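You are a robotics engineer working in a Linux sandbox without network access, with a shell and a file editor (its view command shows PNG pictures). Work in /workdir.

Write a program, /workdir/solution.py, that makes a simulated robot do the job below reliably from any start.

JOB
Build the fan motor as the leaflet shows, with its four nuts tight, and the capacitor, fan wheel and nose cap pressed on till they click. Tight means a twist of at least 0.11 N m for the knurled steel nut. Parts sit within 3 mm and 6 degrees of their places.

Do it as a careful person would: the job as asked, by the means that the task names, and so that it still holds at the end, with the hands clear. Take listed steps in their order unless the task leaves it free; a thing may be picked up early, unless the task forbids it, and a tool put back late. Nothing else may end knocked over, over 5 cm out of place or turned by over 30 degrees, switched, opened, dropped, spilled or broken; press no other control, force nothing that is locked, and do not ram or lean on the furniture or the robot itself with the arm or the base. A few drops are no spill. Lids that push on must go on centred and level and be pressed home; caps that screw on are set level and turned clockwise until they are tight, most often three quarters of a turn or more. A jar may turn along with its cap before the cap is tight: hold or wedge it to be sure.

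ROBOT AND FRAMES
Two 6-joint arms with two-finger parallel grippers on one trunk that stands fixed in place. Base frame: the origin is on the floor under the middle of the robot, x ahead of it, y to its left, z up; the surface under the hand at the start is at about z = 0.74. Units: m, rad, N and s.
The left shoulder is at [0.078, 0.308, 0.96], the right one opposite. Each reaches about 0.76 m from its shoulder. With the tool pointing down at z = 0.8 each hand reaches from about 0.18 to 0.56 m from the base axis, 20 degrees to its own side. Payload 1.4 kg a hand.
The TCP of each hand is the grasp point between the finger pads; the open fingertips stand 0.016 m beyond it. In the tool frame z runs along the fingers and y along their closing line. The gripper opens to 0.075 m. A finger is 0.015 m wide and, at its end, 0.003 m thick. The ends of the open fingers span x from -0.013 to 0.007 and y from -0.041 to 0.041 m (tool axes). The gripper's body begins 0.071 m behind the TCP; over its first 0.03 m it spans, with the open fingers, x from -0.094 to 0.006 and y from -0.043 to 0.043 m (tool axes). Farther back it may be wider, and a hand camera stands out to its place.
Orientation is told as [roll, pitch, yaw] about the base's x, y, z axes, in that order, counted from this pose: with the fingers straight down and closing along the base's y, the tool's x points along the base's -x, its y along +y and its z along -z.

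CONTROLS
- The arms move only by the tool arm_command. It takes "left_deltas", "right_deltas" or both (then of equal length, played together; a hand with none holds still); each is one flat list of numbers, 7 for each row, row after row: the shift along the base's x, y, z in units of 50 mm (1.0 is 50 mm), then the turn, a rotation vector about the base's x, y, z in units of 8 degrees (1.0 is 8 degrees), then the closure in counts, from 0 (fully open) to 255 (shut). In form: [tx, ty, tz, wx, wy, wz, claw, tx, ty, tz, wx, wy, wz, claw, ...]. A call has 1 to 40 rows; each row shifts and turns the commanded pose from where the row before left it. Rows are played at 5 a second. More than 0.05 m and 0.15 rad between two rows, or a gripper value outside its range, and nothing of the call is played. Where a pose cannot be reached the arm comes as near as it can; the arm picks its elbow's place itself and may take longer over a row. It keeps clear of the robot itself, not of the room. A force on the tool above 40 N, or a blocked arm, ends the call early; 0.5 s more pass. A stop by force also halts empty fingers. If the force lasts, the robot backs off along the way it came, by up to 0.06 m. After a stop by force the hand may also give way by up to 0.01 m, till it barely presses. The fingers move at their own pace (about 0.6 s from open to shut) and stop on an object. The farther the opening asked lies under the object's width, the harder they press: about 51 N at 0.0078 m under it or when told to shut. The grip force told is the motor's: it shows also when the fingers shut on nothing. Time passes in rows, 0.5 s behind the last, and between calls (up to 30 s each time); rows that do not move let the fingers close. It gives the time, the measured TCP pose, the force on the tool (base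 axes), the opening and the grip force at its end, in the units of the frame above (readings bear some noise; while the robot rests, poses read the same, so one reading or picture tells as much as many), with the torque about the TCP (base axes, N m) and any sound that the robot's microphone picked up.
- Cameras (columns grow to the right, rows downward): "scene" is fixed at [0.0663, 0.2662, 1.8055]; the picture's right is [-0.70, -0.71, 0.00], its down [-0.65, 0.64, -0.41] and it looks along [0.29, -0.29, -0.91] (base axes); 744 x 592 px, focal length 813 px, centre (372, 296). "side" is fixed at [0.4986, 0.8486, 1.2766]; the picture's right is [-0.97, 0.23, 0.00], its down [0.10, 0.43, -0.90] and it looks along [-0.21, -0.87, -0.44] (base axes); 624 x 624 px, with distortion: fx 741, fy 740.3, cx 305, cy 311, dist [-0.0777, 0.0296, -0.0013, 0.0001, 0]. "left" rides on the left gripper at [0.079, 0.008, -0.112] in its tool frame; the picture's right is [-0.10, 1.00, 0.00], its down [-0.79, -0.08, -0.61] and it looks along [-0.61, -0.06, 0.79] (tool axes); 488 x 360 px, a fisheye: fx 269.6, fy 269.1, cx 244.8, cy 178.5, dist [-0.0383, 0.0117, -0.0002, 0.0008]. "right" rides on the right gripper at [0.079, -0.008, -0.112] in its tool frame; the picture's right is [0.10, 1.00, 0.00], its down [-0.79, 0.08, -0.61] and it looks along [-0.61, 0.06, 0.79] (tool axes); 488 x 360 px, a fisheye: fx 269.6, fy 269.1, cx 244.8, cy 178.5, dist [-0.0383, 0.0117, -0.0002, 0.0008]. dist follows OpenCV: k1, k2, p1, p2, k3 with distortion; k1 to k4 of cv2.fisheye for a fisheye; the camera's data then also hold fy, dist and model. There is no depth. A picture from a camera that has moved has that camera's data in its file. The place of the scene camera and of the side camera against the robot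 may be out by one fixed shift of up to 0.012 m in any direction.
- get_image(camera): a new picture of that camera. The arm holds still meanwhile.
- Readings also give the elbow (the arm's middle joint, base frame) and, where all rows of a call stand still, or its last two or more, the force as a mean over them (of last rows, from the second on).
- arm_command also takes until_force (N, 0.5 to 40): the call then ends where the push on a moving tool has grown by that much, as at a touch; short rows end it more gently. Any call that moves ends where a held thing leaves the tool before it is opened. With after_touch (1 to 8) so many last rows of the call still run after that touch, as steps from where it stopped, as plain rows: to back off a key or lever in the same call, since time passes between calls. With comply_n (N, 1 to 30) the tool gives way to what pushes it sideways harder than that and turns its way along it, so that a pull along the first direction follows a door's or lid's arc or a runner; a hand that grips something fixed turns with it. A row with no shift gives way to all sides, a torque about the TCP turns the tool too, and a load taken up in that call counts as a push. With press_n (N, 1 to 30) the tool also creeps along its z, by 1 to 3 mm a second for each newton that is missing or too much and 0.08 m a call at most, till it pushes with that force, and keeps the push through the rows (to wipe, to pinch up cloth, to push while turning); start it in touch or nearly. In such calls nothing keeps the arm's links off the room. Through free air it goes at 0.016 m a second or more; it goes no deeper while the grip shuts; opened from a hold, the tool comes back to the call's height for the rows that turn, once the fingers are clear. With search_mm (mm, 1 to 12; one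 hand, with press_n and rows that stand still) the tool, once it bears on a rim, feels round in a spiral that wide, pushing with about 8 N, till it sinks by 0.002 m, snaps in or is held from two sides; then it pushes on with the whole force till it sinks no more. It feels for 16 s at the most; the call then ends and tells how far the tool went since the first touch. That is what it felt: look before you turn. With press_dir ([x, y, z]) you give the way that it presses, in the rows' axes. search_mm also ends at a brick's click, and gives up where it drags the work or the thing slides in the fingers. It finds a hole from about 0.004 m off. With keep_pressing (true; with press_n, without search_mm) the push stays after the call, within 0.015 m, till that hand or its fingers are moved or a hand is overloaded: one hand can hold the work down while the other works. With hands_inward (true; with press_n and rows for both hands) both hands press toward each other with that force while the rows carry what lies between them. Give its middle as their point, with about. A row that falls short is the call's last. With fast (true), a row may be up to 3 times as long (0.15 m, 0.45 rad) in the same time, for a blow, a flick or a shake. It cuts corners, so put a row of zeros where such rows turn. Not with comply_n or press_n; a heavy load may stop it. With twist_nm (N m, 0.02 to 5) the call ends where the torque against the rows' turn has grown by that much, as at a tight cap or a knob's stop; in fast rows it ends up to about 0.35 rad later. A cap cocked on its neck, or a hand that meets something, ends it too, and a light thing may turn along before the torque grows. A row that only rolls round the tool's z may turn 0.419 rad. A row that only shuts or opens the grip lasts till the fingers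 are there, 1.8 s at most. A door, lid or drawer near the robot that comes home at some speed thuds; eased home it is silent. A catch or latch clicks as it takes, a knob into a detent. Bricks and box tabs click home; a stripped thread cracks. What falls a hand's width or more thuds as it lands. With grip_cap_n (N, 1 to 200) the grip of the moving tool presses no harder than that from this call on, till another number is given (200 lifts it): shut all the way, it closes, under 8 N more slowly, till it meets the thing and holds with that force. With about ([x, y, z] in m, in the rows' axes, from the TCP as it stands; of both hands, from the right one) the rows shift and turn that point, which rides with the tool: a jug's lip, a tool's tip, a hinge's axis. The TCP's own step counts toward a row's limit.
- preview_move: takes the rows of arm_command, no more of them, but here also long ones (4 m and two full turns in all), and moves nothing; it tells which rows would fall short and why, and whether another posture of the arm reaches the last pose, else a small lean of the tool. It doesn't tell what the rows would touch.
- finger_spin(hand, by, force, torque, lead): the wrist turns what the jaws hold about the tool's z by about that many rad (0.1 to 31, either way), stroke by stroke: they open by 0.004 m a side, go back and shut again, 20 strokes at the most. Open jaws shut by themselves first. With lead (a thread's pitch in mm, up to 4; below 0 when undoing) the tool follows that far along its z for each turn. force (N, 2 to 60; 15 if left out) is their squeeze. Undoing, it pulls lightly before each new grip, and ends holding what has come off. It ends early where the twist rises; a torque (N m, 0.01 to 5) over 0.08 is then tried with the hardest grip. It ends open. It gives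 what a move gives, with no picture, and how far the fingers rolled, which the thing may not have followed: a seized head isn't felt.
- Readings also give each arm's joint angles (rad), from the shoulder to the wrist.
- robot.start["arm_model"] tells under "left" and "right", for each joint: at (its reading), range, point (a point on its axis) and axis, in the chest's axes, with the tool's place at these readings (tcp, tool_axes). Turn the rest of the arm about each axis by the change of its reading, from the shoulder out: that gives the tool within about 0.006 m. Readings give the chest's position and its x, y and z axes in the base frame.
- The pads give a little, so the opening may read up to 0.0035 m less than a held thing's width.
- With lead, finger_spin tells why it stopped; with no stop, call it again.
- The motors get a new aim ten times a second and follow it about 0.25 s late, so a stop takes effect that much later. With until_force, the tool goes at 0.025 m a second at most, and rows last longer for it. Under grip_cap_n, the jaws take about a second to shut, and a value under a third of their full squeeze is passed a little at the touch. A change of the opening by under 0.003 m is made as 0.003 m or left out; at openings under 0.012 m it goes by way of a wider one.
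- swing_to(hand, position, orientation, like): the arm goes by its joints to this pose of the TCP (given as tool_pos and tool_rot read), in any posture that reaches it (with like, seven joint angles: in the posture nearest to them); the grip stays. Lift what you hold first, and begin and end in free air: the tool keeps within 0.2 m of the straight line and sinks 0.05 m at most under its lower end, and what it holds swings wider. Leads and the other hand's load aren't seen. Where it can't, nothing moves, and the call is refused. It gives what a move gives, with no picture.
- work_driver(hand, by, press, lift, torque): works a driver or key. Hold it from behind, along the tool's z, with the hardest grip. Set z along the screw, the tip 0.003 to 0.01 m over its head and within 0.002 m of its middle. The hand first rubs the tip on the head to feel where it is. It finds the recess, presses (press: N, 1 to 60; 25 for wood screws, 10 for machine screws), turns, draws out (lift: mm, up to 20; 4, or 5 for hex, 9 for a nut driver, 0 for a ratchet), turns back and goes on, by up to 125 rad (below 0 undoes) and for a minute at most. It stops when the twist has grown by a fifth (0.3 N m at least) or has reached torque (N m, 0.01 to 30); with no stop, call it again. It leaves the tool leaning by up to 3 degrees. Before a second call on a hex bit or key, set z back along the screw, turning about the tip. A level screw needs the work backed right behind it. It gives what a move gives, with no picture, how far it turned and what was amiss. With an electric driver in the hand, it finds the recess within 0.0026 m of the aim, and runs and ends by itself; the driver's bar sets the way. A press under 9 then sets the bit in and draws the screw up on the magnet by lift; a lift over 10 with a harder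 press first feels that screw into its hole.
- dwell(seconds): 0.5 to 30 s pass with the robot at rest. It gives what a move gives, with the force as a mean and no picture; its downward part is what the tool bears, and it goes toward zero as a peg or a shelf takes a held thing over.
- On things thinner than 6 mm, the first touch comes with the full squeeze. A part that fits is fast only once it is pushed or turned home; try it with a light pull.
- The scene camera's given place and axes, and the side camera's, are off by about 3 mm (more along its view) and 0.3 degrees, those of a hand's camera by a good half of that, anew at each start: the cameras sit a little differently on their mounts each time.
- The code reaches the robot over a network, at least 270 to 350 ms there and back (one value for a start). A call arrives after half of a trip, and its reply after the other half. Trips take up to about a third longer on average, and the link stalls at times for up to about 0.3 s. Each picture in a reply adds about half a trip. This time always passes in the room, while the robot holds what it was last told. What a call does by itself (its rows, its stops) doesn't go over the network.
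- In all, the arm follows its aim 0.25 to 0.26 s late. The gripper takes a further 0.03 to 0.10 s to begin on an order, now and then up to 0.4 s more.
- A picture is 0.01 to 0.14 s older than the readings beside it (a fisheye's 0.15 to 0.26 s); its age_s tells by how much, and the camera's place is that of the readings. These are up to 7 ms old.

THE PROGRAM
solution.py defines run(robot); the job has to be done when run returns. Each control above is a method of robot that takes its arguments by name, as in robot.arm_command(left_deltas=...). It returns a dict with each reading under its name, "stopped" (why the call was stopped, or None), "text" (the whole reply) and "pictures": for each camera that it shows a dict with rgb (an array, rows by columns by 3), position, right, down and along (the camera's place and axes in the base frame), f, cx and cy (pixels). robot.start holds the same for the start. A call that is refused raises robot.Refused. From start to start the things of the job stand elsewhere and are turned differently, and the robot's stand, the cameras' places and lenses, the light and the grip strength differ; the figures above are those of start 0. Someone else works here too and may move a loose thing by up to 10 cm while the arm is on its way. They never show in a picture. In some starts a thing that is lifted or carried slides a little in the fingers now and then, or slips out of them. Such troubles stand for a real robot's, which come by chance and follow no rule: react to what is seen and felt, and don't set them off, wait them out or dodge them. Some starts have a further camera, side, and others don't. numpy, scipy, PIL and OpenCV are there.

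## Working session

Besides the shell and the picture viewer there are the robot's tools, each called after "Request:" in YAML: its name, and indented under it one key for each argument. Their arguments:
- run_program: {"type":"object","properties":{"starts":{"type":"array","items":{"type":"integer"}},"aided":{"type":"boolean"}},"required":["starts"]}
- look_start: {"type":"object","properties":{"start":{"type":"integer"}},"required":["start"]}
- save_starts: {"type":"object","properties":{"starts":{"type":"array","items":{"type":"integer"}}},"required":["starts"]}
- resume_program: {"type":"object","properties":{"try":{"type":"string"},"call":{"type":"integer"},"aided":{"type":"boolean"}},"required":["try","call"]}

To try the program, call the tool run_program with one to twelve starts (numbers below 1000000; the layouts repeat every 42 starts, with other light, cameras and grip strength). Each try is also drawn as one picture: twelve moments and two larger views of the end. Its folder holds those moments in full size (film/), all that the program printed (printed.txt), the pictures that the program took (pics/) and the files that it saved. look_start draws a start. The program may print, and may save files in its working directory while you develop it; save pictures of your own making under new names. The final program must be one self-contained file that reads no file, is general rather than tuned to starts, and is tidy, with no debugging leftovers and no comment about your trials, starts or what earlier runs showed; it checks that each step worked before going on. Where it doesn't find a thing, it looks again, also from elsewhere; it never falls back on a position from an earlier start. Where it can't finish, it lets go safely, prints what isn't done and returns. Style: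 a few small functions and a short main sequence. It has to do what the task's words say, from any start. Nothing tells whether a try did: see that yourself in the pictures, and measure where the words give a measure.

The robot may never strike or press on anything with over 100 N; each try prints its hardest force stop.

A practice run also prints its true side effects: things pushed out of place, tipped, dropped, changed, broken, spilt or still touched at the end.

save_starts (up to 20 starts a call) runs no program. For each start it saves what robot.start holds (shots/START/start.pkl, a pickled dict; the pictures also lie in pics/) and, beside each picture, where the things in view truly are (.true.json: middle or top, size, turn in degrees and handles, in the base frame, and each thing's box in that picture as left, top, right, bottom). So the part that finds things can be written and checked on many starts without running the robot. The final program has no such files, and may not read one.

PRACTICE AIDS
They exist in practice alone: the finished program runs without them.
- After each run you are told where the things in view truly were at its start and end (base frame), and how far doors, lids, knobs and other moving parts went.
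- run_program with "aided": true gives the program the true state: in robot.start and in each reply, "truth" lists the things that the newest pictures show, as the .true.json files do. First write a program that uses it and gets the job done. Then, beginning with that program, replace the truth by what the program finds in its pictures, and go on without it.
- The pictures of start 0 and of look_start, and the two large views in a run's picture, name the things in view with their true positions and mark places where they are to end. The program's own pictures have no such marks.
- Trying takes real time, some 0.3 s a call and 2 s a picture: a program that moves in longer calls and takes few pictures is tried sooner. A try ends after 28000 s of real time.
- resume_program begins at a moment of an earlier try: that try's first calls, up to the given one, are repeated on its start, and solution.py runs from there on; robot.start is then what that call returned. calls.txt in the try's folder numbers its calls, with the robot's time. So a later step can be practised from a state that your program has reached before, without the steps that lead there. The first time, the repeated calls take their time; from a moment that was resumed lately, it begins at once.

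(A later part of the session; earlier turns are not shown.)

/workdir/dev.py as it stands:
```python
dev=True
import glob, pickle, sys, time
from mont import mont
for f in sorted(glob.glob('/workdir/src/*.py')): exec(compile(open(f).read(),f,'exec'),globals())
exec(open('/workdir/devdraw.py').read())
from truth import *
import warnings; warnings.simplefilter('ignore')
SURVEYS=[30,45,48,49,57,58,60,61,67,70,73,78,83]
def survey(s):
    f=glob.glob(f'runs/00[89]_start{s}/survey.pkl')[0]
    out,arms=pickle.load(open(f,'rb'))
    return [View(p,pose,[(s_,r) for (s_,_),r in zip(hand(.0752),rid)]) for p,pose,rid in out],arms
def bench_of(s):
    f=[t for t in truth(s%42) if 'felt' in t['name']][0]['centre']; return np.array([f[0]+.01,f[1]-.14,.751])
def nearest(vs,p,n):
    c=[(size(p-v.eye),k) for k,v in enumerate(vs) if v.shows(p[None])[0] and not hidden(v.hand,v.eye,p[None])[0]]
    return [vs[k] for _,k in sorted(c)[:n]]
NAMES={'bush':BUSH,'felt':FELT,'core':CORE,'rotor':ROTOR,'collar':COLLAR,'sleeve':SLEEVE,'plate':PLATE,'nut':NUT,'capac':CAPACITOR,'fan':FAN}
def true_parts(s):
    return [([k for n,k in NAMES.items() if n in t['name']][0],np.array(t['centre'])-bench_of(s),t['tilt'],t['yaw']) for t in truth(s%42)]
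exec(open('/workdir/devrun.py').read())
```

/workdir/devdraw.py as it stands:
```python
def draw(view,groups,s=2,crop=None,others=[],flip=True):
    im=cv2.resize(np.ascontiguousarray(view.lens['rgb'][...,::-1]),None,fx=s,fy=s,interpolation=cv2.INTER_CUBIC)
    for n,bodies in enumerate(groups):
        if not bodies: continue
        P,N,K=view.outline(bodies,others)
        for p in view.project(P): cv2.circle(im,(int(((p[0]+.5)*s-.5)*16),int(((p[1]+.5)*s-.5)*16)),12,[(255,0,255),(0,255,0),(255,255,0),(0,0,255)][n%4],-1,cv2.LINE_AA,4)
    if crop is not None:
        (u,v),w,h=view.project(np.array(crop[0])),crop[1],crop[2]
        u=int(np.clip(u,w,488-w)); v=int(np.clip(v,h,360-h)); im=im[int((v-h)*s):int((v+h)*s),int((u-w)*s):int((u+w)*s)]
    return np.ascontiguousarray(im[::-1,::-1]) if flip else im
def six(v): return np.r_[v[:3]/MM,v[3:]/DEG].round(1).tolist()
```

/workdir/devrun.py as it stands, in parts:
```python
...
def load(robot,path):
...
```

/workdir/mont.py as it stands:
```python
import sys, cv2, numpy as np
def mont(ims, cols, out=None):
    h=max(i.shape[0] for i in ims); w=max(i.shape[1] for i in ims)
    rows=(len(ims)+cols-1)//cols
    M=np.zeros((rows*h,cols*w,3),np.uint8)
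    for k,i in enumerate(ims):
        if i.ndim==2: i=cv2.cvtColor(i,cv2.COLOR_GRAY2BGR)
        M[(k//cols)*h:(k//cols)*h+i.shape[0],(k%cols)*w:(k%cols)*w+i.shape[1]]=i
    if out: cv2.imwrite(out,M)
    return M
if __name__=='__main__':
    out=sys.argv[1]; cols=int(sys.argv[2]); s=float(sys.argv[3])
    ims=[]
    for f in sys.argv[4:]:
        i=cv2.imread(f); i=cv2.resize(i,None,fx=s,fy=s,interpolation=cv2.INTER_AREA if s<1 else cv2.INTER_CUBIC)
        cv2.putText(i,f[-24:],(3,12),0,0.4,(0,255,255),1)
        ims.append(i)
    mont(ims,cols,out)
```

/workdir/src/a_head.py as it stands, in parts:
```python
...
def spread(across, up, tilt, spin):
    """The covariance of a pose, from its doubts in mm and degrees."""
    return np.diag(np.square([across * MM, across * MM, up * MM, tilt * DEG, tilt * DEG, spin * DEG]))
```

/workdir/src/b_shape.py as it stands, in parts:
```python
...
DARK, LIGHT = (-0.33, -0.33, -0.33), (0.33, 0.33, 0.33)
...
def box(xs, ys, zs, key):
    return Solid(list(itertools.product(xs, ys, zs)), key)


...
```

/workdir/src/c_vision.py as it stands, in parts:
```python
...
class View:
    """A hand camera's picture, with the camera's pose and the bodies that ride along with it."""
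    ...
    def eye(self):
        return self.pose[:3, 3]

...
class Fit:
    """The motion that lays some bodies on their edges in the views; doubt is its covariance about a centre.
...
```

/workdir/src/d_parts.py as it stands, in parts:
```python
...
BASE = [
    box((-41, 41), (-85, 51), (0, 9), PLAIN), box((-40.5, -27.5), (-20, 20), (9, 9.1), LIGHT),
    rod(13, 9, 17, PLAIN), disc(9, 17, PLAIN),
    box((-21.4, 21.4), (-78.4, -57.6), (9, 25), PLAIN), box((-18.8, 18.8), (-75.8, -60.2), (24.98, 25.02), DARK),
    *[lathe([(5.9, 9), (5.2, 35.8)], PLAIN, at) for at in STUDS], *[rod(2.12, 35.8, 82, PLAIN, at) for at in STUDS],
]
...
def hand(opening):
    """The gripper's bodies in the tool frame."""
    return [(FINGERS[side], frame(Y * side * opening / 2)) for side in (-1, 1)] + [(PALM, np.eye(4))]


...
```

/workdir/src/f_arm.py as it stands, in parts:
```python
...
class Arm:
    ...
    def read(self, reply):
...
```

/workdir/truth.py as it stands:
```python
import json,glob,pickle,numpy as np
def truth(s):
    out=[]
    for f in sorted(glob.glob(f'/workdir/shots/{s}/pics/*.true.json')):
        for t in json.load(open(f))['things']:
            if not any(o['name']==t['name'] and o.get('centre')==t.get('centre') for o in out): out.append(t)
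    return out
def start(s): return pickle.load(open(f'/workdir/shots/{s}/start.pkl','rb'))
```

View /workdir/runs/027_start0/film.png

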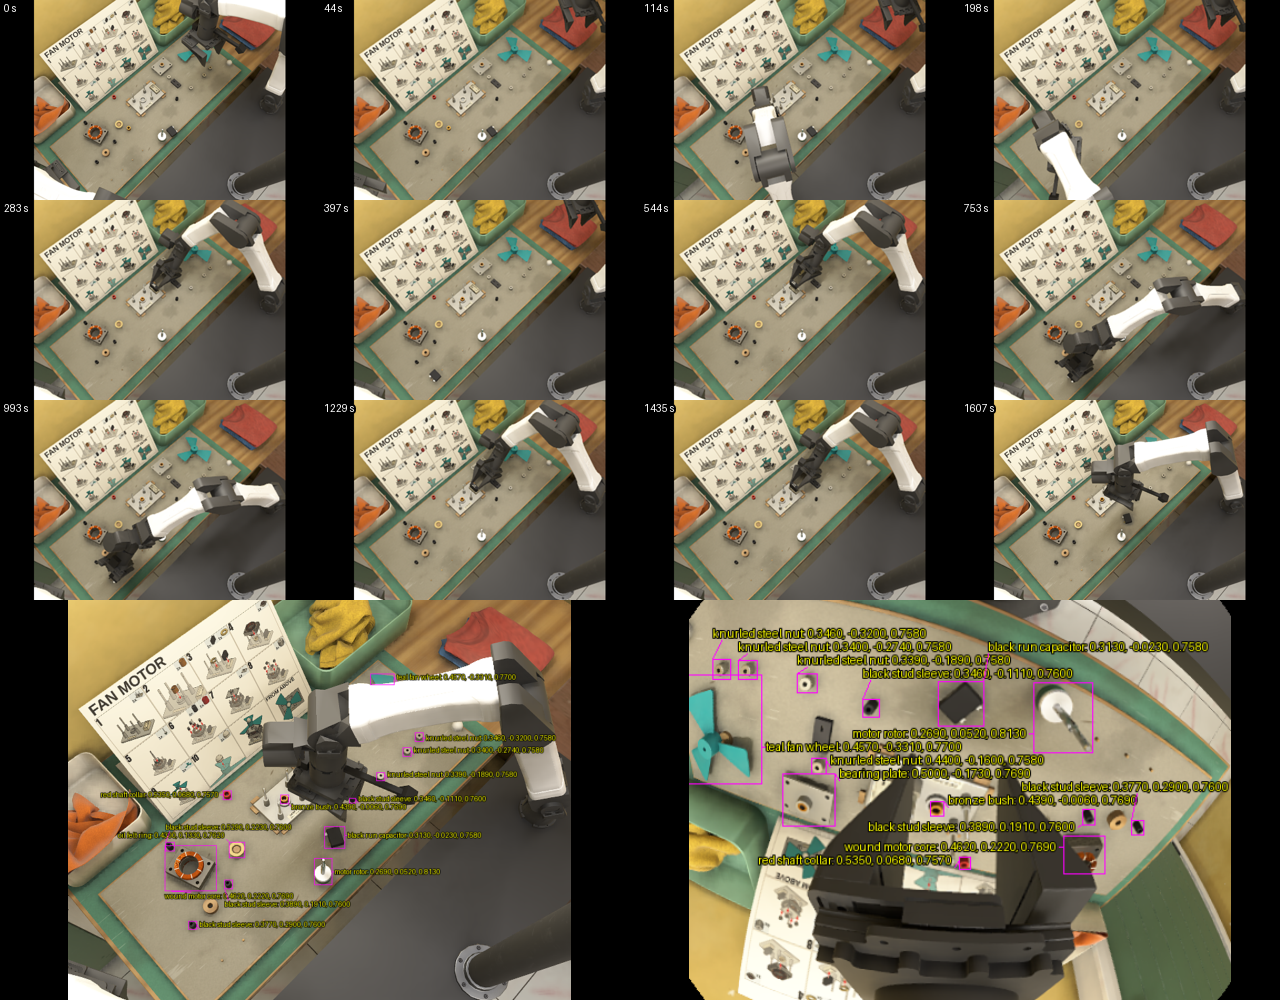

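```bash
cd /workdir && sed -n 140,185p runs/027_start0/log.txt | grep -v "look q\|motor q" | cut -c1-200; for s in 1 2; do echo == $s; grep -v "look q\|motor q\|cross\|found" runs/027_start$s/log.txt | sed -n 12,62p | cut -c1-220; done; ls runs/027_start0/pics | wc -l
```

```text
  watch firm 0.66 n 53 [-0.0, -0.0, 0.0, -0.0, -0.0, -0.0] slid 0.67 [0.0, -1.4, 0.9, -6.3, -0.0, -0.0]
  hover [-0.9  0. ] [0.5, -0.8, 10.5, -0.7, -0.1, -0.4]
  sink to 2.9 [-0.5, 0.7, 8.8, 1.3, 0.3, 0.1] [-6.4 -7.6 10.8]
  rubbed      [-0.6, 0.7, 9.2, 1.8, 0.7, 0.5] [ 2.2 -6.5  6.9]
  watch firm 0.62 n 53 [0.0, -0.0, 0.0, -0.1, -0.0, -0.0] slid 0.66 [0.0, -1.5, 1.3, -6.3, -0.1, 0.1]
  watch firm 0.68 n 53 [-0.0, -0.0, 0.0, -0.1, 0.0, 0.0] slid 0.66 [0.0, -1.3, 0.8, -5.9, -0.0, -0.0]
  hover [0.  0.8] [0.1, 0.1, 12.6, -0.2, -0.2, 0.2]
  sink to 3.7 [-1.1, 1.0, 9.2, 1.2, 0.3, -0.0] [-1.9 -5.2  9.2]
  rubbed      [-1.5, 1.4, 9.1, 1.9, 0.7, 0.2] [ 0.7 -6.6  8.1]
  watch firm 0.73 n 53 [0.0, 0.0, 0.0, -0.0, -0.0, 0.0] slid 0.69 [0.0, -0.1, 0.8, 0.2, -0.0, 0.0]
  watch firm 0.54 n 53 [0.0, 0.0, 0.0, 0.0, -0.0, 0.0] slid 0.67 [0.0, -1.1, 1.3, -4.2, -0.0, 0.0]
  hover [ 0.  -0.8] [-0.2, -0.2, 11.6, -0.2, -0.2, -0.2]
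  sink to 3.6 [-0.9, 0.6, 7.2, 1.0, 0.3, -0.2] [-5.6 -6.7  9.3]
  rubbed      [-0.4, 0.5, 7.4, 1.0, 0.4, 0.1] [ 3.2 -6.8  6.4]
  watch firm 0.62 n 53 [-0.0, 0.0, 0.0, 0.0, -0.0, -0.0] slid 0.65 [0.0, -1.3, 1.1, -5.6, -0.0, 0.1]
  watch firm 0.50 n 53 [-0.0, -0.0, 0.0, -0.1, -0.0, 0.0] slid 0.69 [-0.0, -0.8, 1.0, -3.1, -0.0, -0.1]
  hover [1.8 0. ] [-0.3, 0.1, 10.1, -0.1, -0.1, -0.1]
  sink to 1.9 [-0.9, 2.0, 7.0, 1.3, 0.3, 0.1] [-5.5 -4.1  7.4]
  rubbed      [-0.6, 1.9, 6.7, 1.5, 0.5, 0.3] [ 2.4 -4.6  4.5]
  watch firm 0.51 n 53 [0.0, -0.0, 0.0, -0.0, -0.0, -0.0] slid 0.70 [0.0, -0.9, 0.9, -3.2, -0.0, 0.1]
  watch firm 0.74 n 53 [0.0, 0.0, 0.0, 0.0, -0.0, -0.0] slid 0.69 [-0.0, -0.1, 1.0, 0.3, 0.0, -0.0]
  hover [-1.8  0. ] [-0.2, 0.2, 10.7, 0.3, 0.2, 0.0]
  sink to 1.2 [-0.3, 4.2, 9.2, 2.4, 0.3, 0.2] [-3.1 -2.8  7.7]
  rubbed      [0.5, 5.1, 9.4, 2.8, 0.2, 0.2] [ 3.2 -3.1  5.9]
TROUBLE the capacitor does not go in call 158
CHECKPOINT trouble158 call 158 t 343.4 real 531 cpu 113
   cross ends [18.7 20. ] way 20.0 top 0.181
  watch firm 0.86 n 53 [0.0, 0.0, -0.0, -0.1, 0.0, -0.0] slid 0.85 [0.0, -0.0, -0.0, -0.2, 0.0, -0.0]
   cross ends [11.9 20. ] way 20.0 top 0.253
== 1
  hover [0. 0.] [0.4, 0.3, 10.5, -0.1, -0.0, -0.1]
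  sink to 2.0 [-0.8, -0.0, 1.3, -0.1, 0.1, 0.0] [-1.5 -0.4  2.9]
  seated q 0.49 n 20 [0.1, -0.1, 0.3, 0.1, -0.1, -0.0]
CHECKPOINT 00bush call 52 t 138.3 real 253 cpu 92
===== 01capacitor
MOVE direct 8.1 capacitor at [-6.0, -169.0, 7.0] tilt 83 yaw -99 right head -9 lean 45 q [0.1, 0.3, 1.2, -0.7, -0.2, 0.2] -> right head -89 lean -38 q [-0.1, 0.6, 0.5, 0.5, 0.7, 1.5] 
  refit capacitor q 0.48 n 52 [-1.7, 0.0, -0.1, -0.4, -0.2, -1.4]
  refit capacitor q 0.46 n 51 [-0.1, 0.1, -0.0, -0.3, -0.1, -0.5]
  gap 35.7 force 58.0
  refit capacitor q 0.24 n 44 [0.5, 0.1, 0.0, -0.0, 0.1, -0.1]
  hold off plan [1.0, -0.6, 0.3, 0.1, 0.0, 0.1]
  watch firm 0.34 n 60 [0.0, 0.1, -0.0, -0.2, -0.0, 0.0] slid 0.59 [0.8, -0.1, 0.9, -1.5, -5.9, -0.1]
  watch firm 0.60 n 61 [0.1, -0.0, 0.0, -0.0, 0.0, 0.2] slid 0.60 [0.1, -0.2, 1.0, 0.3, 0.0, 0.2]
  watch firm 0.65 n 61 [0.1, -0.0, 0.0, -0.1, -0.0, 0.2] slid 0.67 [0.1, -0.2, 0.7, 0.0, 0.0, 0.2]
  hover [0. 0.] [-0.5, 0.0, 17.5, -0.2, -0.3, -0.0]
  sink to 9.0 [-1.0, 1.9, 11.4, 1.1, 0.5, -0.2] [-3.7  0.6  4.6]
  sink to 5.4 [-1.1, 2.6, 11.1, 1.7, 0.5, -0.2] [-1.5 -0.2  6.3]
  rubbed      [0.5, 2.1, 9.0, 1.5, 0.3, -0.1] [ 2.5 -6.1  1.6]
  watch firm 0.66 n 62 [0.1, -0.1, -0.0, -0.3, -0.0, 0.2] slid 0.66 [0.1, -0.3, 0.6, -0.6, 0.0, 0.1]
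  watch firm 0.48 n 62 [0.1, -0.0, 0.0, -0.1, -0.0, 0.1] slid 0.69 [-0.0, -0.9, 0.5, -4.1, 0.1, 0.2]
  hover [0. 0.] [0.1, 0.3, 12.2, -0.1, -0.3, -0.0]
  sink to 3.5 [-0.0, 0.9, 10.6, 1.6, -0.1, -0.2] [-3.5 -3.3  9.2]
  rubbed      [0.1, 3.1, 11.2, 2.4, 0.3, -0.4] [ 2.3 -1.6  3.6]
  watch firm 0.50 n 64 [0.0, -0.0, 0.0, -0.1, -0.0, 0.1] slid 0.64 [0.1, 0.6, 0.1, 3.3, -0.1, 0.0]
  watch firm 0.69 n 64 [0.0, -0.0, 0.0, -0.1, -0.0, 0.1] slid 0.69 [0.0, -0.1, 0.1, -0.1, 0.0, 0.1]
  hover [0.9 0. ] [-0.4, -0.4, 14.2, -0.7, -0.1, 0.3]
  sink to 5.7 [-0.0, 1.3, 10.9, 1.2, 0.1, -0.1] [-2.6 -4.2  8.1]
  rubbed      [0.0, 3.5, 11.7, 1.8, -0.1, -0.1] [ 2.8 -3.5  2.8]
  watch firm 0.46 n 64 [0.0, -0.0, -0.0, -0.1, 0.0, 0.0] slid 0.66 [0.0, 0.7, -0.0, 3.9, -0.1, 0.1]
  watch firm 0.71 n 59 [0.1, -0.0, 0.0, -0.1, 0.0, 0.0] slid 0.70 [0.0, -0.2, 0.5, -0.0, 0.0, -0.0]
  hover [-0.9  0. ] [-0.2, -0.1, 15.3, -0.4, -0.0, 0.0]
  sink to 6.2 [-0.4, -0.4, 9.1, 0.6, 0.4, -0.3] [-4.2 -3.7  8.1]
  sink to 3.1 [-0.7, -0.0, 8.8, 1.2, 0.4, -0.3] [-4.  -6.9 10.5]
  rubbed      [-0.5, 0.3, 8.6, 1.5, 0.2, -0.0] [  1.6 -10.3   7.9]
  watch firm 0.62 n 58 [-0.0, -0.0, -0.0, -0.1, -0.0, -0.0] slid 0.63 [-0.0, -0.0, -0.1, -0.4, 0.0, -0.1]
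  watch firm 0.71 n 58 [0.0, -0.0, 0.0, -0.0, -0.0, -0.0] slid 0.71 [0.0, -0.1, 0.4, 0.0, -0.0, -0.0]
  hover [0.  0.8] [-0.1, 0.0, 12.5, -0.4, -0.3, 0.2]
  sink to 3.1 [-0.7, 1.3, 10.1, 1.5, 0.4, -0.3] [ -3.8 -10.4  12.7]
  rubbed      [-0.7, 1.0, 10.1, 2.1, 0.1, -0.2] [  1.3 -10.1   7. ]
  watch firm 0.72 n 58 [-0.0, -0.0, -0.0, -0.2, 0.0, -0.0] slid 0.72 [-0.0, -0.1, 0.2, -0.3, 0.0, -0.0]
  watch firm 0.59 n 58 [0.0, -0.1, -0.0, -0.3, 0.0, -0.0] slid 0.60 [-0.0, -0.4, 0.4, -1.5, 0.0, -0.1]
  hover [ 0.  -0.8] [0.1, -0.5, 12.3, -0.4, 0.2, -0.1]
  sink to 4.6 [0.1, 0.3, 10.0, 1.3, 0.1, -0.6] [-1.4 -2.6  6.3]
  rubbed      [0.4, 0.8, 9.5, 1.5, -0.4, -0.3] [ 2.5 -9.4  5.1]
  watch firm 0.71 n 58 [0.0, 0.0, 0.0, -0.0, -0.0, -0.0] slid 0.70 [0.0, -0.1, 0.4, 0.1, -0.0, -0.0]
  watch firm 0.51 n 59 [-0.0, -0.1, -0.0, -0.5, 0.0, -0.0] slid 0.70 [-0.0, -0.6, 0.4, -2.6, 0.0, 0.0]
  hover [1.8 0. ] [0.2, -0.0, 12.7, -0.2, -0.1, -0.1]
  sink to 4.0 [-0.2, 1.9, 9.9, 1.2, -0.2, -0.1] [-3.  -2.1  5.6]
  rubbed      [-0.1, 1.8, 9.2, 1.3, 0.1, -0.0] [ 0.9 -6.2  7. ]
  watch firm 0.60 n 60 [-0.0, 0.1, 0.0, 0.1, 0.0, -0.0] slid 0.65 [-0.0, -0.9, 0.2, -5.0, 0.1, -0.1]
  watch firm 0.73 n 62 [0.0, 0.1, 0.0, 0.2, 0.0, -0.0] slid 0.75 [-0.0, -0.0, 0.5, 0.6, -0.0, -0.0]
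== 2
  hover [0. 0.] [-0.4, -0.2, 10.6, -0.0, 0.4, -0.3]
  sink to 2.0 [-0.3, 0.3, 1.4, -0.0, 0.1, 0.0] [1.2 1.2 1. ]
  seated q 0.54 n 19 [0.0, -0.0, -0.1, 0.1, -0.1, 0.0]
CHECKPOINT 00bush call 51 t 136.8 real 244 cpu 88
===== 01capacitor
MOVE stage 19.2 capacitor at [-189.0, 9.0, 7.0] tilt 90 yaw 99 left head 9 lean -20 q [-0.7, 1.1, -0.5, 1.2, -0.3, -0.9] -> left head -120 lean -19 q [-0.8, 1.0, -0.3, 1.0, 0.2, 1.3] capacitor at [-70.0, 100.0, 7.0] tilt
  refit capacitor q 0.40 n 86 [0.1, 0.6, 0.1, -0.3, 0.5, -0.9]
  refit capacitor q 0.40 n 98 [0.0, -0.2, 0.0, 0.1, 0.5, 0.5]
  gap 36.0 force 51.5
  refit capacitor q 0.34 n 94 [0.3, -1.1, 0.0, -0.2, 0.3, 0.5]
  hold off plan [-0.2, -1.2, 0.3, 0.3, 0.4, -0.6]
  watch firm 0.42 n 94 [-0.1, -0.0, -0.0, -0.0, 0.0, 0.0] slid 0.42 [-0.1, -0.0, 0.0, -0.1, 0.3, 0.0]
  watch firm 0.38 n 94 [0.0, 0.1, 0.0, 0.0, -0.0, -0.0] slid 0.41 [0.4, 0.6, 2.3, -2.2, 1.3, -0.0]
  again capacitor at [-69.0, 100.0, 8.0] tilt 88 yaw -30 q 0.68
MOVE direct 10.5 capacitor at [-69.0, 100.0, 8.0] tilt 88 yaw -30 right head 59 lean 50 q [0.7, 0.7, 0.5, -0.5, 0.3, -0.3] -> right head -89 lean -38 q [0.1, 0.9, 0.0, 0.6, 0.7, 1.6] 
  refit capacitor q 0.79 n 66 [-0.7, -0.7, 0.3, 2.2, 1.2, -0.1]
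  refit capacitor q 0.78 n 66 [-0.5, -0.3, 0.2, 0.9, 0.3, 0.2]
  gap 36.2 force 50.8
  refit capacitor q 0.52 n 65 [-0.6, -0.2, 0.0, -0.1, 0.1, -0.1]
  hold off plan [-1.1, -0.4, -0.6, -0.1, 0.1, 0.4]
  watch firm 0.49 n 65 [-0.0, 0.0, 0.1, 0.2, -0.1, 0.0] slid 0.49 [-0.2, -0.4, 0.2, 0.5, -0.2, 0.0]
  watch firm 0.64 n 65 [-0.0, -0.1, 0.0, -0.4, -0.0, -0.1] slid 0.67 [-0.1, -0.4, 2.2, -0.3, -0.0, -0.1]
  watch firm 0.56 n 65 [-0.0, 0.0, 0.0, -0.2, -0.0, -0.1] slid 0.63 [-0.0, -0.2, 2.0, 0.2, 0.0, -0.0]
  hover [0. 0.] [-0.3, -0.4, 17.0, -0.3, 0.0, -0.3]
  sink to 9.0 [0.4, 0.3, 9.1, 0.0, 0.4, 0.0] [-2.   0.3  1.9]
  sink to 3.1 [-0.4, 2.4, 8.2, 1.6, 0.2, -0.1] [ 3.  -2.   3.7]
  rubbed      [-0.5, 2.4, 6.8, 1.6, 0.2, 0.2] [ 4.5 -2.4  1.7]
  watch firm 0.50 n 64 [-0.1, -0.0, 0.0, -0.2, -0.0, -0.1] slid 0.64 [-0.0, -2.5, 2.9, -9.9, -0.1, 0.0]
  watch firm 0.60 n 60 [0.0, 0.0, 0.0, -0.0, 0.0, 0.0] slid 0.62 [0.1, -0.2, 2.0, 0.5, 0.0, 0.0]
  hover [0. 0.] [0.2, 0.4, 10.6, -0.0, -0.2, -0.1]
  sink to 1.3 [-0.5, 1.4, 7.3, 0.9, -0.1, -0.1] [-1.6 -2.1  5.9]
  rubbed      [-0.5, 1.6, 5.7, 1.2, -0.1, 0.1] [ 3.2 -3.2  4. ]
  watch firm 0.53 n 64 [-0.0, -0.0, 0.0, -0.0, -0.0, -0.1] slid 0.56 [-0.0, -1.0, 2.1, -2.7, -0.1, 0.1]
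  watch firm 0.58 n 61 [0.0, -0.1, 0.0, -0.4, -0.0, 0.0] slid 0.69 [0.0, -1.7, 2.6, -6.3, -0.1, -0.0]
  hover [0.9 0. ] [0.6, -0.5, 8.4, -0.4, -0.1, 0.0]
  sink to 0.2 [-0.3, 1.3, 6.8, 1.0, 0.1, 0.1] [-3.1 -4.1  7.9]
  rubbed      [-0.5, 1.8, 7.1, 2.0, 0.3, 0.0] [ 2.9 -6.3  6.4]
  watch firm 0.59 n 61 [0.0, 0.1, 0.0, 0.3, -0.0, 0.0] slid 0.62 [0.0, -0.2, 1.9, 1.2, 0.0, 0.0]
  watch firm 0.59 n 65 [-0.0, 0.0, 0.0, 0.1, -0.0, 0.0] slid 0.64 [-0.0, -0.3, 2.7, 0.9, -0.0, 0.0]
  hover [-0.9  0. ] [-0.4, 0.2, 10.8, -0.2, 0.2, -0.1]
  sink to 1.6 [-0.5, 0.8, 7.9, 1.0, 0.2, -0.2] [ 0.9 -4.9  7.2]
  rubbed      [-0.6, 1.0, 6.3, 1.4, 0.2, 0.0] [-2.3 -5.7  5.3]
  watch firm 0.59 n 61 [0.0, -0.0, 0.0, -0.1, 0.0, 0.0] slid 0.62 [0.1, -0.4, 1.9, 0.3, 0.0, 0.0]
  watch firm 0.60 n 65 [-0.0, -0.0, 0.0, 0.0, -0.0, 0.0] slid 0.63 [-0.1, -0.3, 2.4, 0.8, -0.0, 0.0]
  hover [0.  0.8] [0.2, 0.1, 9.9, -0.0, -0.1, -0.1]
  sink to 0.8 [-0.6, 1.3, 7.7, 1.2, 0.3, -0.1] [-1.7 -3.6  9.1]
  rubbed      [-1.0, 1.8, 7.6, 1.8, 0.4, -0.0] [ 0.8 -6.8  7.6]
  watch firm 0.53 n 65 [0.0, -0.0, 0.0, -0.1, -0.0, -0.0] slid 0.67 [0.1, -2.5, 2.6, -10.6, -0.1, 0.1]
  watch firm 0.53 n 63 [-0.0, 0.0, 0.0, 0.1, -0.0, 0.0] slid 0.55 [0.0, -1.2, 2.4, -4.1, -0.0, 0.1]
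  hover [ 0.  -0.8] [0.0, -0.7, 9.8, -0.5, 0.0, -0.1]
  sink to 2.1 [-0.3, 0.7, 6.7, 0.7, 0.4, -0.2] [-4.4 -1.5  5.7]
392
```

```bash
cd /workdir && python3 -c "
import cv2
im=cv2.imread('runs/027_start0/s_01capacitor.jpg'); print(im.shape); cv2.imwrite('v/a.jpg',im[:800])"
```

```text
(5000, 1400, 3)
```

View /workdir/v/a.jpg

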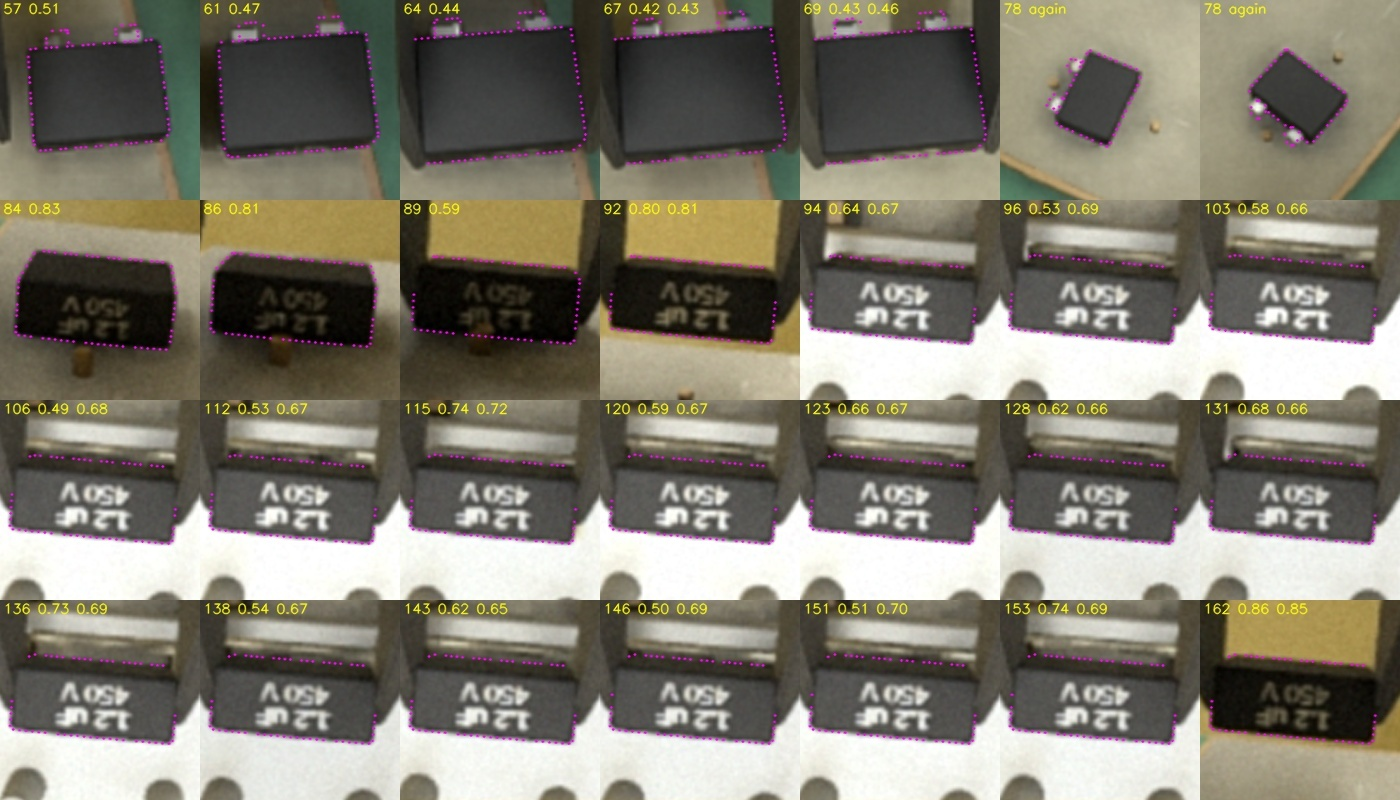

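```bash
cd /workdir && ls runs/027_start0/pics | head -80 | tr '\n' ' '; ls v | head -100 | tr '\n' ' '
```

```text
000_left.json 000_left.png 000_right.json 000_right.png 000_scene.json 000_scene.png 000_side.json 000_side.png 008_left.json 008_left.png 010_left.json 010_left.png 013_left.json 013_left.png 015_left.json 015_left.png 018_left.json 018_left.png 020_left.json 020_left.png 025_right.json 025_right.png 027_right.json 027_right.png 030_right.json 030_right.png 032_right.json 032_right.png 035_right.json 035_right.png 037_right.json 037_right.png 044_left.json 044_left.png 046_left.json 046_left.png 050_left.json 050_left.png 053_left.json 053_left.png 056_left.json 056_left.png 059_left.json 059_left.png 068_left.json 068_left.png 073_left.json 073_left.png 078_left.json 078_left.png 081_left.json 081_left.png 084_left.json 084_left.png 087_left.json 087_left.png 095_left.json 095_left.png 097_left.json 097_left.png 105_right.json 105_right.png 107_right.json 107_right.png 110_right.json 110_right.png 114_right.json 114_right.png 116_right.json 116_right.png 119_right.json 119_right.png 126_right.json 126_right.png 130_right.json 130_right.png 136_right.json 136_right.png 140_right.json 140_right.png a.jpg a.png b.png found30.pkl found45.pkl found48.pkl found49.pkl found57.pkl found58.pkl found60.pkl found61.pkl found67.pkl found70.pkl found73.pkl found78.pkl found83.pkl m30no.png m30nu.png m30ro.png m48no.png m48nu.png m48ro.png m_left.png m_right.png 
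```

```bash
cd /workdir && python3 -c "
import cv2,numpy as np
ims=[cv2.imread('runs/027_start0/pics/%s.png'%n)[::-1,::-1] for n in ['059_left','068_left','013_left','116_right','119_right','025_right']]
ims=[cv2.resize(i,None,fx=1.3,fy=1.3,interpolation=cv2.INTER_CUBIC) for i in ims]
cv2.imwrite('v/a.jpg',np.vstack([np.hstack(ims[:2]),np.hstack(ims[2:4]),np.hstack(ims[4:])]))"
```

```text
(no output)
```

View /workdir/v/a.jpg

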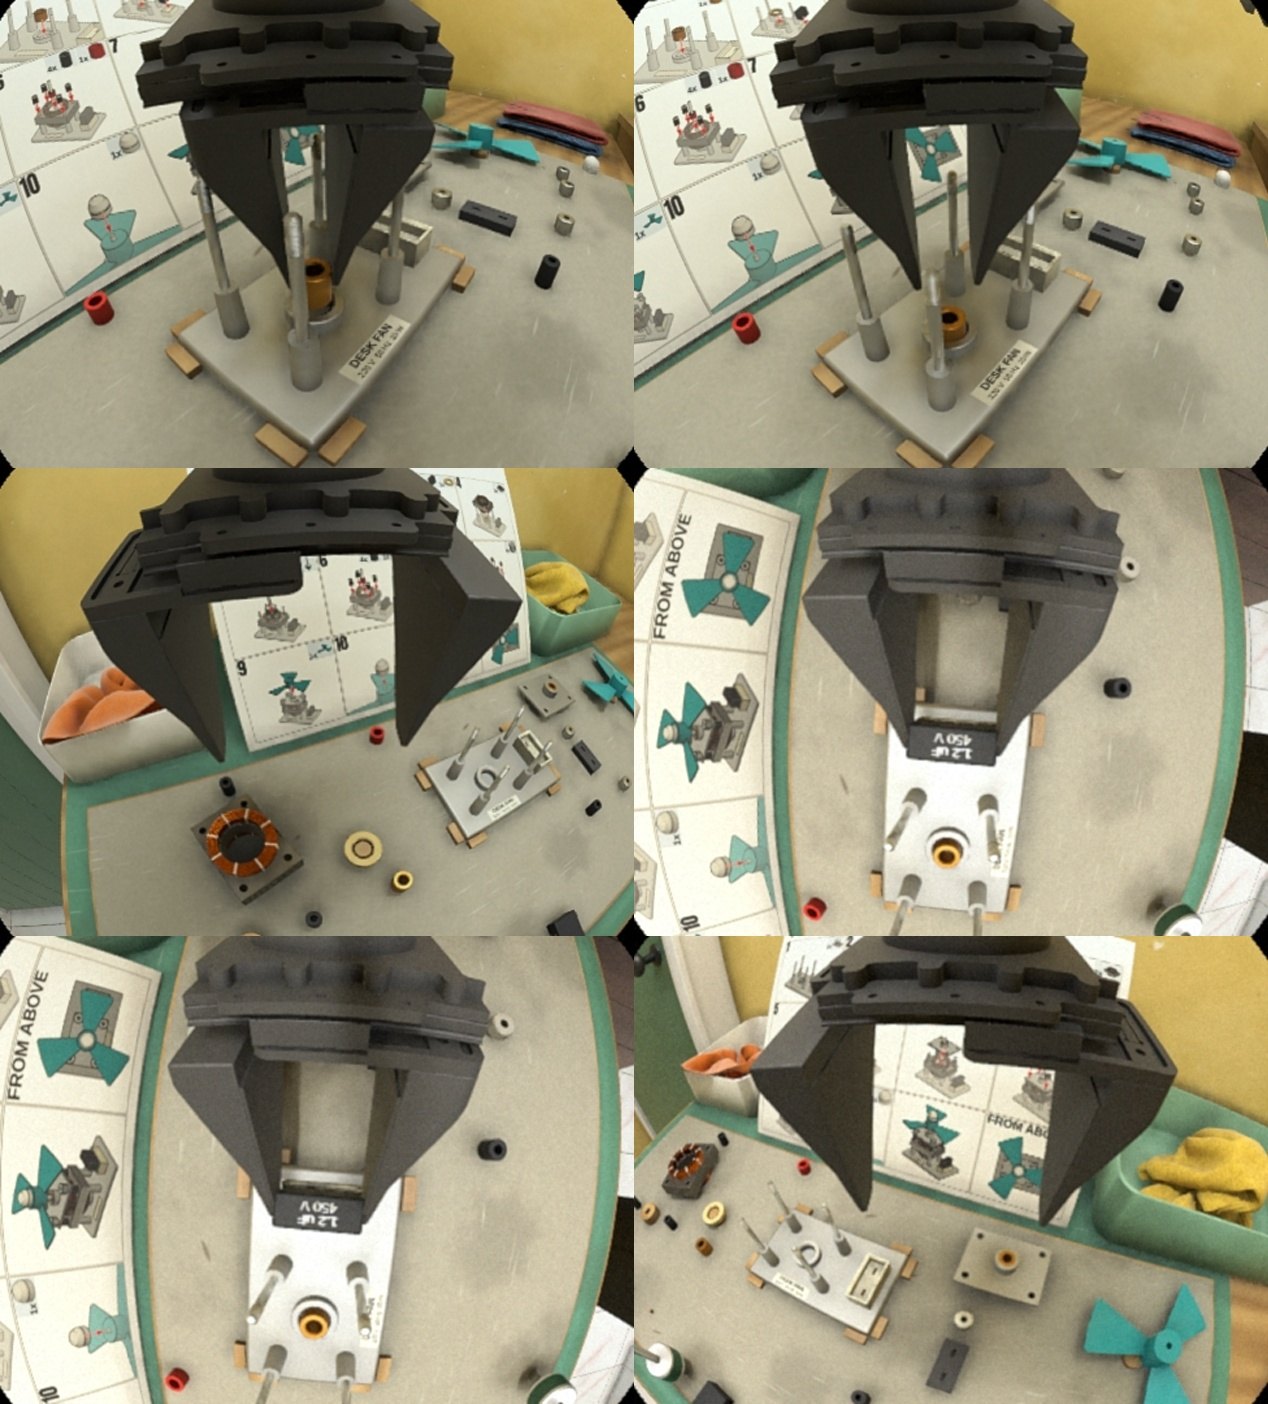

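```bash
cd /workdir && cat > t25.py <<'EOF'
exec(open('dev.py').read())
import json
from PIL import Image
def pic(path):
    d=json.load(open(path+'.json')); d['rgb']=np.array(Image.open(path+'.png').convert('RGB')); return d
def kept(path):
    out=[]
    for lens,pose,rid in pickle.load(open(path,'rb')):
        lens=dict(lens); lens['rgb']=cv2.imdecode(lens['rgb'],1)
        out.append(View(lens,pose,[(s_,r) for (s_,_),r in zip(hand(.0752),rid)]))
    return out
if __name__=='__main__':
  ims=[]
  for s in (0,1,2,3):
    vs=kept(glob.glob(f'runs/027_start{s}/views_2[0-9].pkl')[0])
    p=np.array([0,-.068,.02])
    for v in nearest(vs,p,3):
        ims.append(cv2.resize(draw(v,[],8,(p,30,30)),(400,400),interpolation=cv2.INTER_CUBIC))
  cv2.imwrite('v/a.jpg',np.vstack([np.hstack(ims[k:k+3]) for k in range(0,12,3)]))
EOF
python3 t25.py
```

```text
(no output)
```

View /workdir/v/a.jpg

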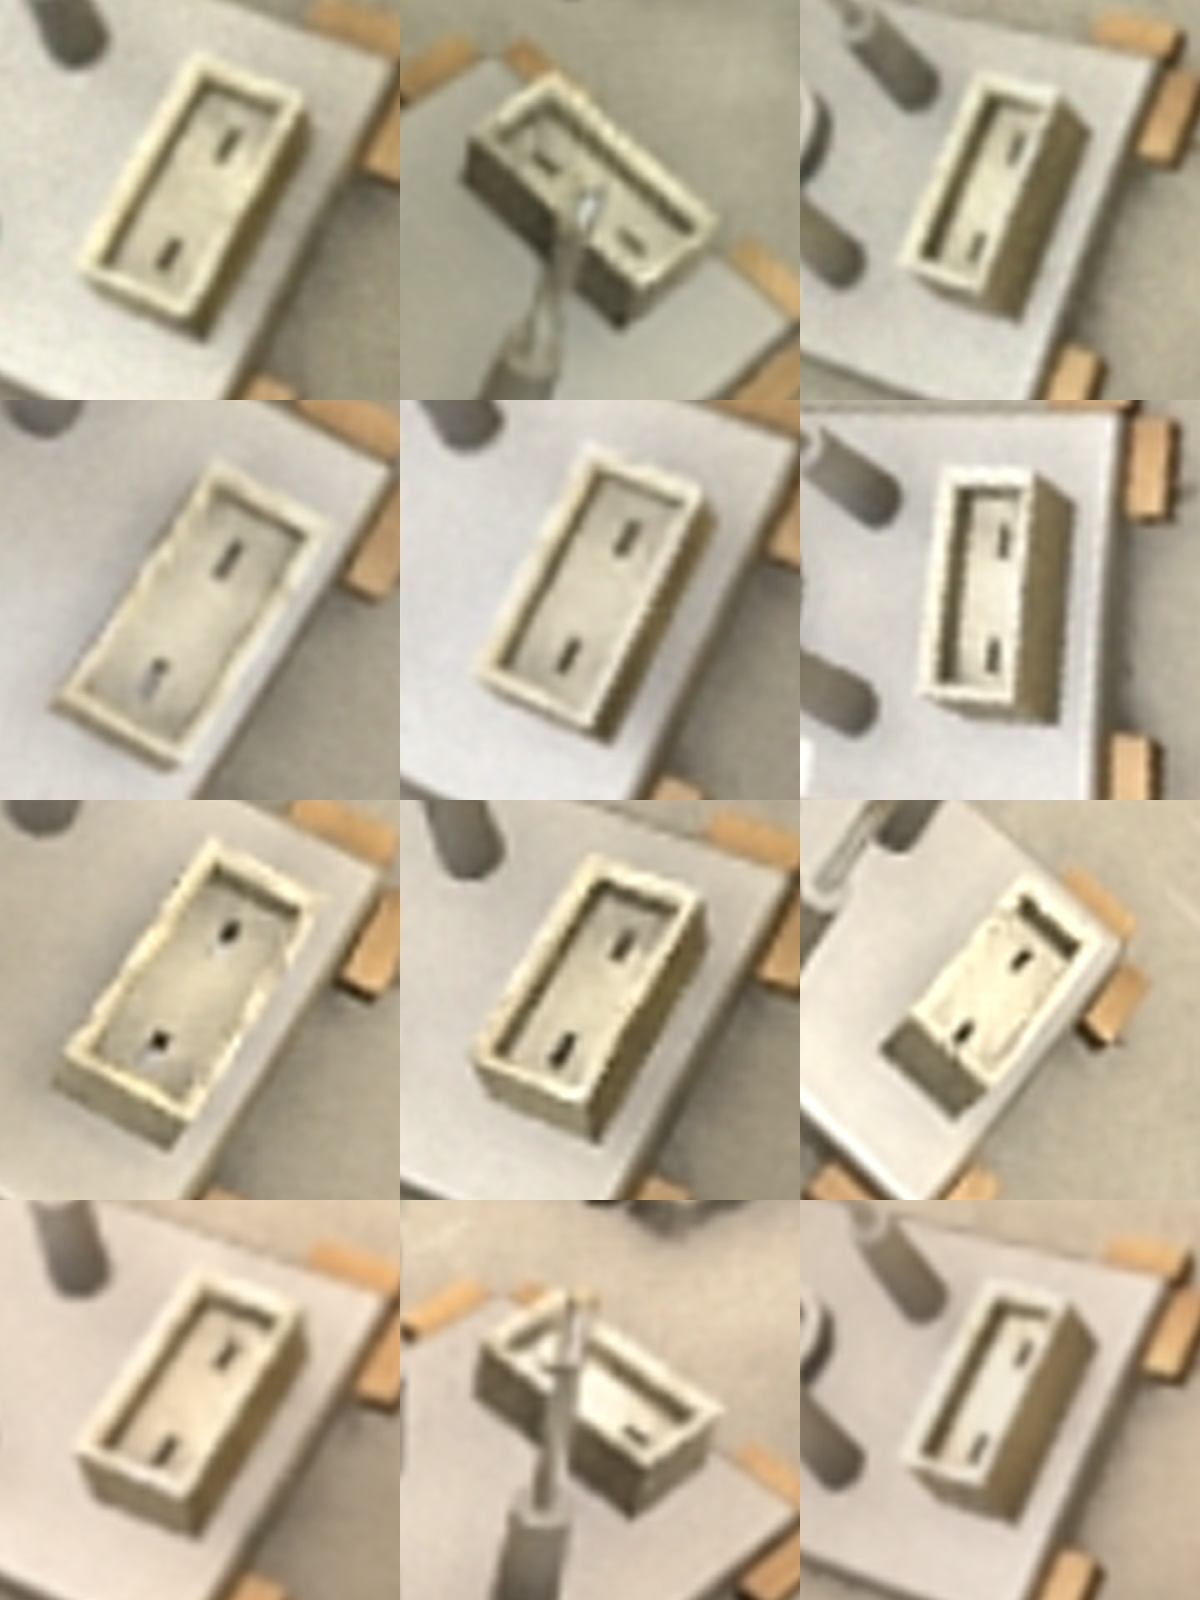

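```bash
cd /workdir && cat > t26.py <<'EOF'
exec(open('t25.py').read().split("if __name__")[0])
slots=[box((x-3.3,x+3.3),(-68.8,-67.2),(19.98,20.02),DARK) for x in (-10,10)]
for s in (0,1,2,3):
    vs=kept(glob.glob(f'runs/027_start{s}/views_2[0-9].pkl')[0])
    p=np.array([0,-.068,.02]); vs=nearest(vs,p,5)
    f=Fit(vs,[(slots,np.eye(4))],spread(1,3,.01,1),p,[],300); print(s,f.quality,f.count,six(f.step))
    f=Fit(vs,[(BASE[4:6],np.eye(4))],spread(1,3,.01,1),p,[],300); print('  pocket',f.quality,f.count,six(f.step))
    # pegs
EOF
python3 t26.py; python3 - <<'EOF'
import cv2
im=cv2.imread('/workdir/runs/027_start0/pics/000_side.png'); print(im.shape)
EOF
```

```text
0 0.39980605058462715 36 [0.1, 0.0, -2.0, 0.0, -0.0, 0.0]
  pocket 0.5695490964153135 388 [0.0, -0.0, 0.3, 0.0, -0.0, 0.3]
1 0.5420597907707652 40 [0.1, -0.0, -2.2, 0.0, -0.0, 0.1]
  pocket 0.57271151831094 421 [-0.0, -0.0, 0.3, 0.0, -0.0, 0.0]
2 0.5682079341668602 39 [0.5, 0.0, -1.6, 0.0, -0.0, 0.2]
  pocket 0.6123214980513013 391 [0.1, 0.1, 0.2, 0.0, -0.0, 0.1]
3 0.4151186489443197 34 [-0.3, -0.3, -1.8, 0.0, -0.0, -0.0]
  pocket 0.5202596665654606 373 [0.0, -0.1, 0.4, 0.0, -0.0, 0.1]
(624, 624, 3)
```

```bash
cd /workdir && tail -42 runs/027_start3/log.txt | cut -c1-220; grep -v "look q\|motor q\|cross\|found\|watch\|sink\|rubbed\|hover" runs/027_start1/log.txt | tail -42 | cut -c1-200
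```

```text
  refit bronze bush q 0.71 n 50 [0.2, 0.1, -0.0, -0.0, -0.0, -0.0]
  gap 14.6 force 55.8
   look q 0.44 n 868 [-0.1, -0.8, -0.2, -0.1, 0.1, -0.1]
  refit bronze bush q 0.73 n 43 [0.8, 0.4, 0.1, -0.0, -0.0, 0.0]
  hold off plan [0.5, -0.2, 0.9, 0.3, -0.0, 0.2]
   look q 0.49 n 894 [0.5, -0.1, 0.5, -0.1, -0.1, -0.0]
   motor q 0.55 n 622 [0.1, -0.0, 0.0, -0.0, -0.0, 0.1] [0.0, 0.0, 0.0, 0.0, 0.0, 0.0]
  watch firm 0.71 n 43 [-0.0, 0.0, -0.0, -0.1, -0.1, -0.0] slid 0.74 [-0.5, 0.3, 0.3, -0.7, -1.2, -0.0]
   cross ends [20.   0.7] way -1.1 top 0.350
TROUBLE there is no free way call 42
CHECKPOINT trouble42 call 42 t 127.5 real 223 cpu 79
FAILED Traceback (most recent call last):
  File "solution.py", line 1272, in install
    insert(cell, move.arm, move.goal)
    ~~~~~~^^^^^^^^^^^^^^^^^^^^^^^^^^^
  File "solution.py", line 1206, in insert
    cell.travel(arm, holding(arm, cell.motor @ seat, kind.depth + 0.012))
    ~~~~~~~~~~~^^^^^^^^^^^^^^^^^^^^^^^^^^^^^^^^^^^^^^^^^^^^^^^^^^^^^^^^^^
  File "solution.py", line 802, in travel
    self.cross(arm, goal)
    ~~~~~~~~~~^^^^^^^^^^^
  File "solution.py", line 824, in cross
    raise Trouble("there is no free way")
<run_path>.Trouble: there is no free way

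During handling of the above exception, another exception occurred:

Traceback (most recent call last):
  File "solution.py", line 1379, in go_on
    try: install(cell,kind,kind.seats[k])
         ~~~~~~~^^^^^^^^^^^^^^^^^^^^^^^^^
  File "solution.py", line 1278, in install
    clear_hands(cell, home)
    ~~~~~~~~~~~^^^^^^^^^^^^
  File "solution.py", line 1255, in clear_hands
    arm.go(raised(arm.tool, 0.02))
    ~~~~~~^^^^^^^^^^^^^^^^^^^^^^^^
  File "solution.py", line 700, in go
    raise Trouble("a place is out of reach")
<run_path>.Trouble: a place is out of reach

CHECKPOINT fail call 43 t 131.6 real 226 cpu 79
  gap 36.1 force 57.5
  refit capacitor q 0.52 n 45 [-1.1, 0.6, -0.4, -0.5, 2.5, -0.5]
  hold off plan [1.5, -0.7, -0.5, 1.2, 2.5, -0.1]
TROUBLE the capacitor does not go in call 405
CHECKPOINT trouble405 call 405 t 756.7 real 1229 cpu 155
  again capacitor at [14.0, -166.0, 7.0] tilt 91 yaw -96 q 0.55
MOVE direct 11.6 capacitor at [14.0, -166.0, 7.0] tilt 91 yaw -96 right head -6 lean 50 q [0.1, 0.4, 1.2, -0.9, -0.1, 0.2] -> right head -89 lean -41 q [-0.1, 0.7, 0.5, 0.5, 0.7, 1.4] 
  refit capacitor q 0.55 n 67 [0.8, -0.1, 0.2, -0.9, -0.4, 2.9]
  refit capacitor q 0.69 n 55 [-0.4, 0.2, 0.1, -1.6, 0.8, 1.1]
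  gap 35.9 force 57.9
  refit capacitor q 0.62 n 47 [0.9, 0.8, 0.1, -0.7, 0.7, 0.4]
  hold off plan [-0.5, 0.2, -1.3, 0.3, 0.8, -1.0]
TROUBLE the capacitor does not go in call 497
CHECKPOINT trouble497 call 497 t 918.4 real 1496 cpu 172
  again capacitor at [18.0, -167.0, 7.0] tilt 83 yaw -96 q 0.63
MOVE direct 8.0 capacitor at [18.0, -167.0, 7.0] tilt 83 yaw -96 right head -6 lean 45 q [0.1, 0.4, 1.1, -0.6, -0.1, 0.2] -> right head -90 lean -38 q [-0.1, 0.7, 0.5, 0.5, 0.7, 1.5] 
  refit capacitor q 0.50 n 67 [-2.7, 0.7, -0.1, -0.5, -0.3, 2.6]
  refit capacitor q 0.45 n 66 [-0.1, -0.2, -0.2, -0.6, -0.6, -0.1]
  gap 35.9 force 58.3
  refit capacitor q 0.44 n 60 [1.8, -1.2, 0.4, 0.8, -2.2, 0.0]
  hold off plan [-1.2, 0.0, 0.3, -0.8, -2.2, 0.7]
TROUBLE the capacitor does not go in call 589
CHECKPOINT trouble589 call 589 t 1082.5 real 1889 cpu 189
  again capacitor at [28.0, -166.0, 10.0] tilt 95 yaw -94 q 0.64
TROUBLE no hand can take the capacitor to its place call 602
CHECKPOINT trouble602 call 602 t 1109.9 real 1946 cpu 198
  again capacitor at [30.0, -166.0, 9.0] tilt 72 yaw -94 q 0.60
TROUBLE no hand can take the capacitor to its place call 606
CHECKPOINT trouble606 call 606 t 1123.9 real 1968 cpu 205
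  again capacitor at [28.0, -166.0, 10.0] tilt 73 yaw 84 q 0.37
TROUBLE no hand can take the capacitor to its place call 610
CHECKPOINT trouble610 call 610 t 1137.8 real 2006 cpu 228
  again capacitor at [30.0, -166.0, 9.0] tilt 72 yaw -94 q 0.59
FAILED Traceback (most recent call last):
  File "solution.py", line 1379, in go_on
    try: install(cell,kind,kind.seats[k])
         ~~~~~~~^^^^^^^^^^^^^^^^^^^^^^^^^
  File "solution.py", line 1282, in install
    raise Trouble("the %s could not be put in" % kind.name)
<run_path>.Trouble: the capacitor could not be put in

CHECKPOINT fail call 614 t 1167.8 real 2041 cpu 233
```

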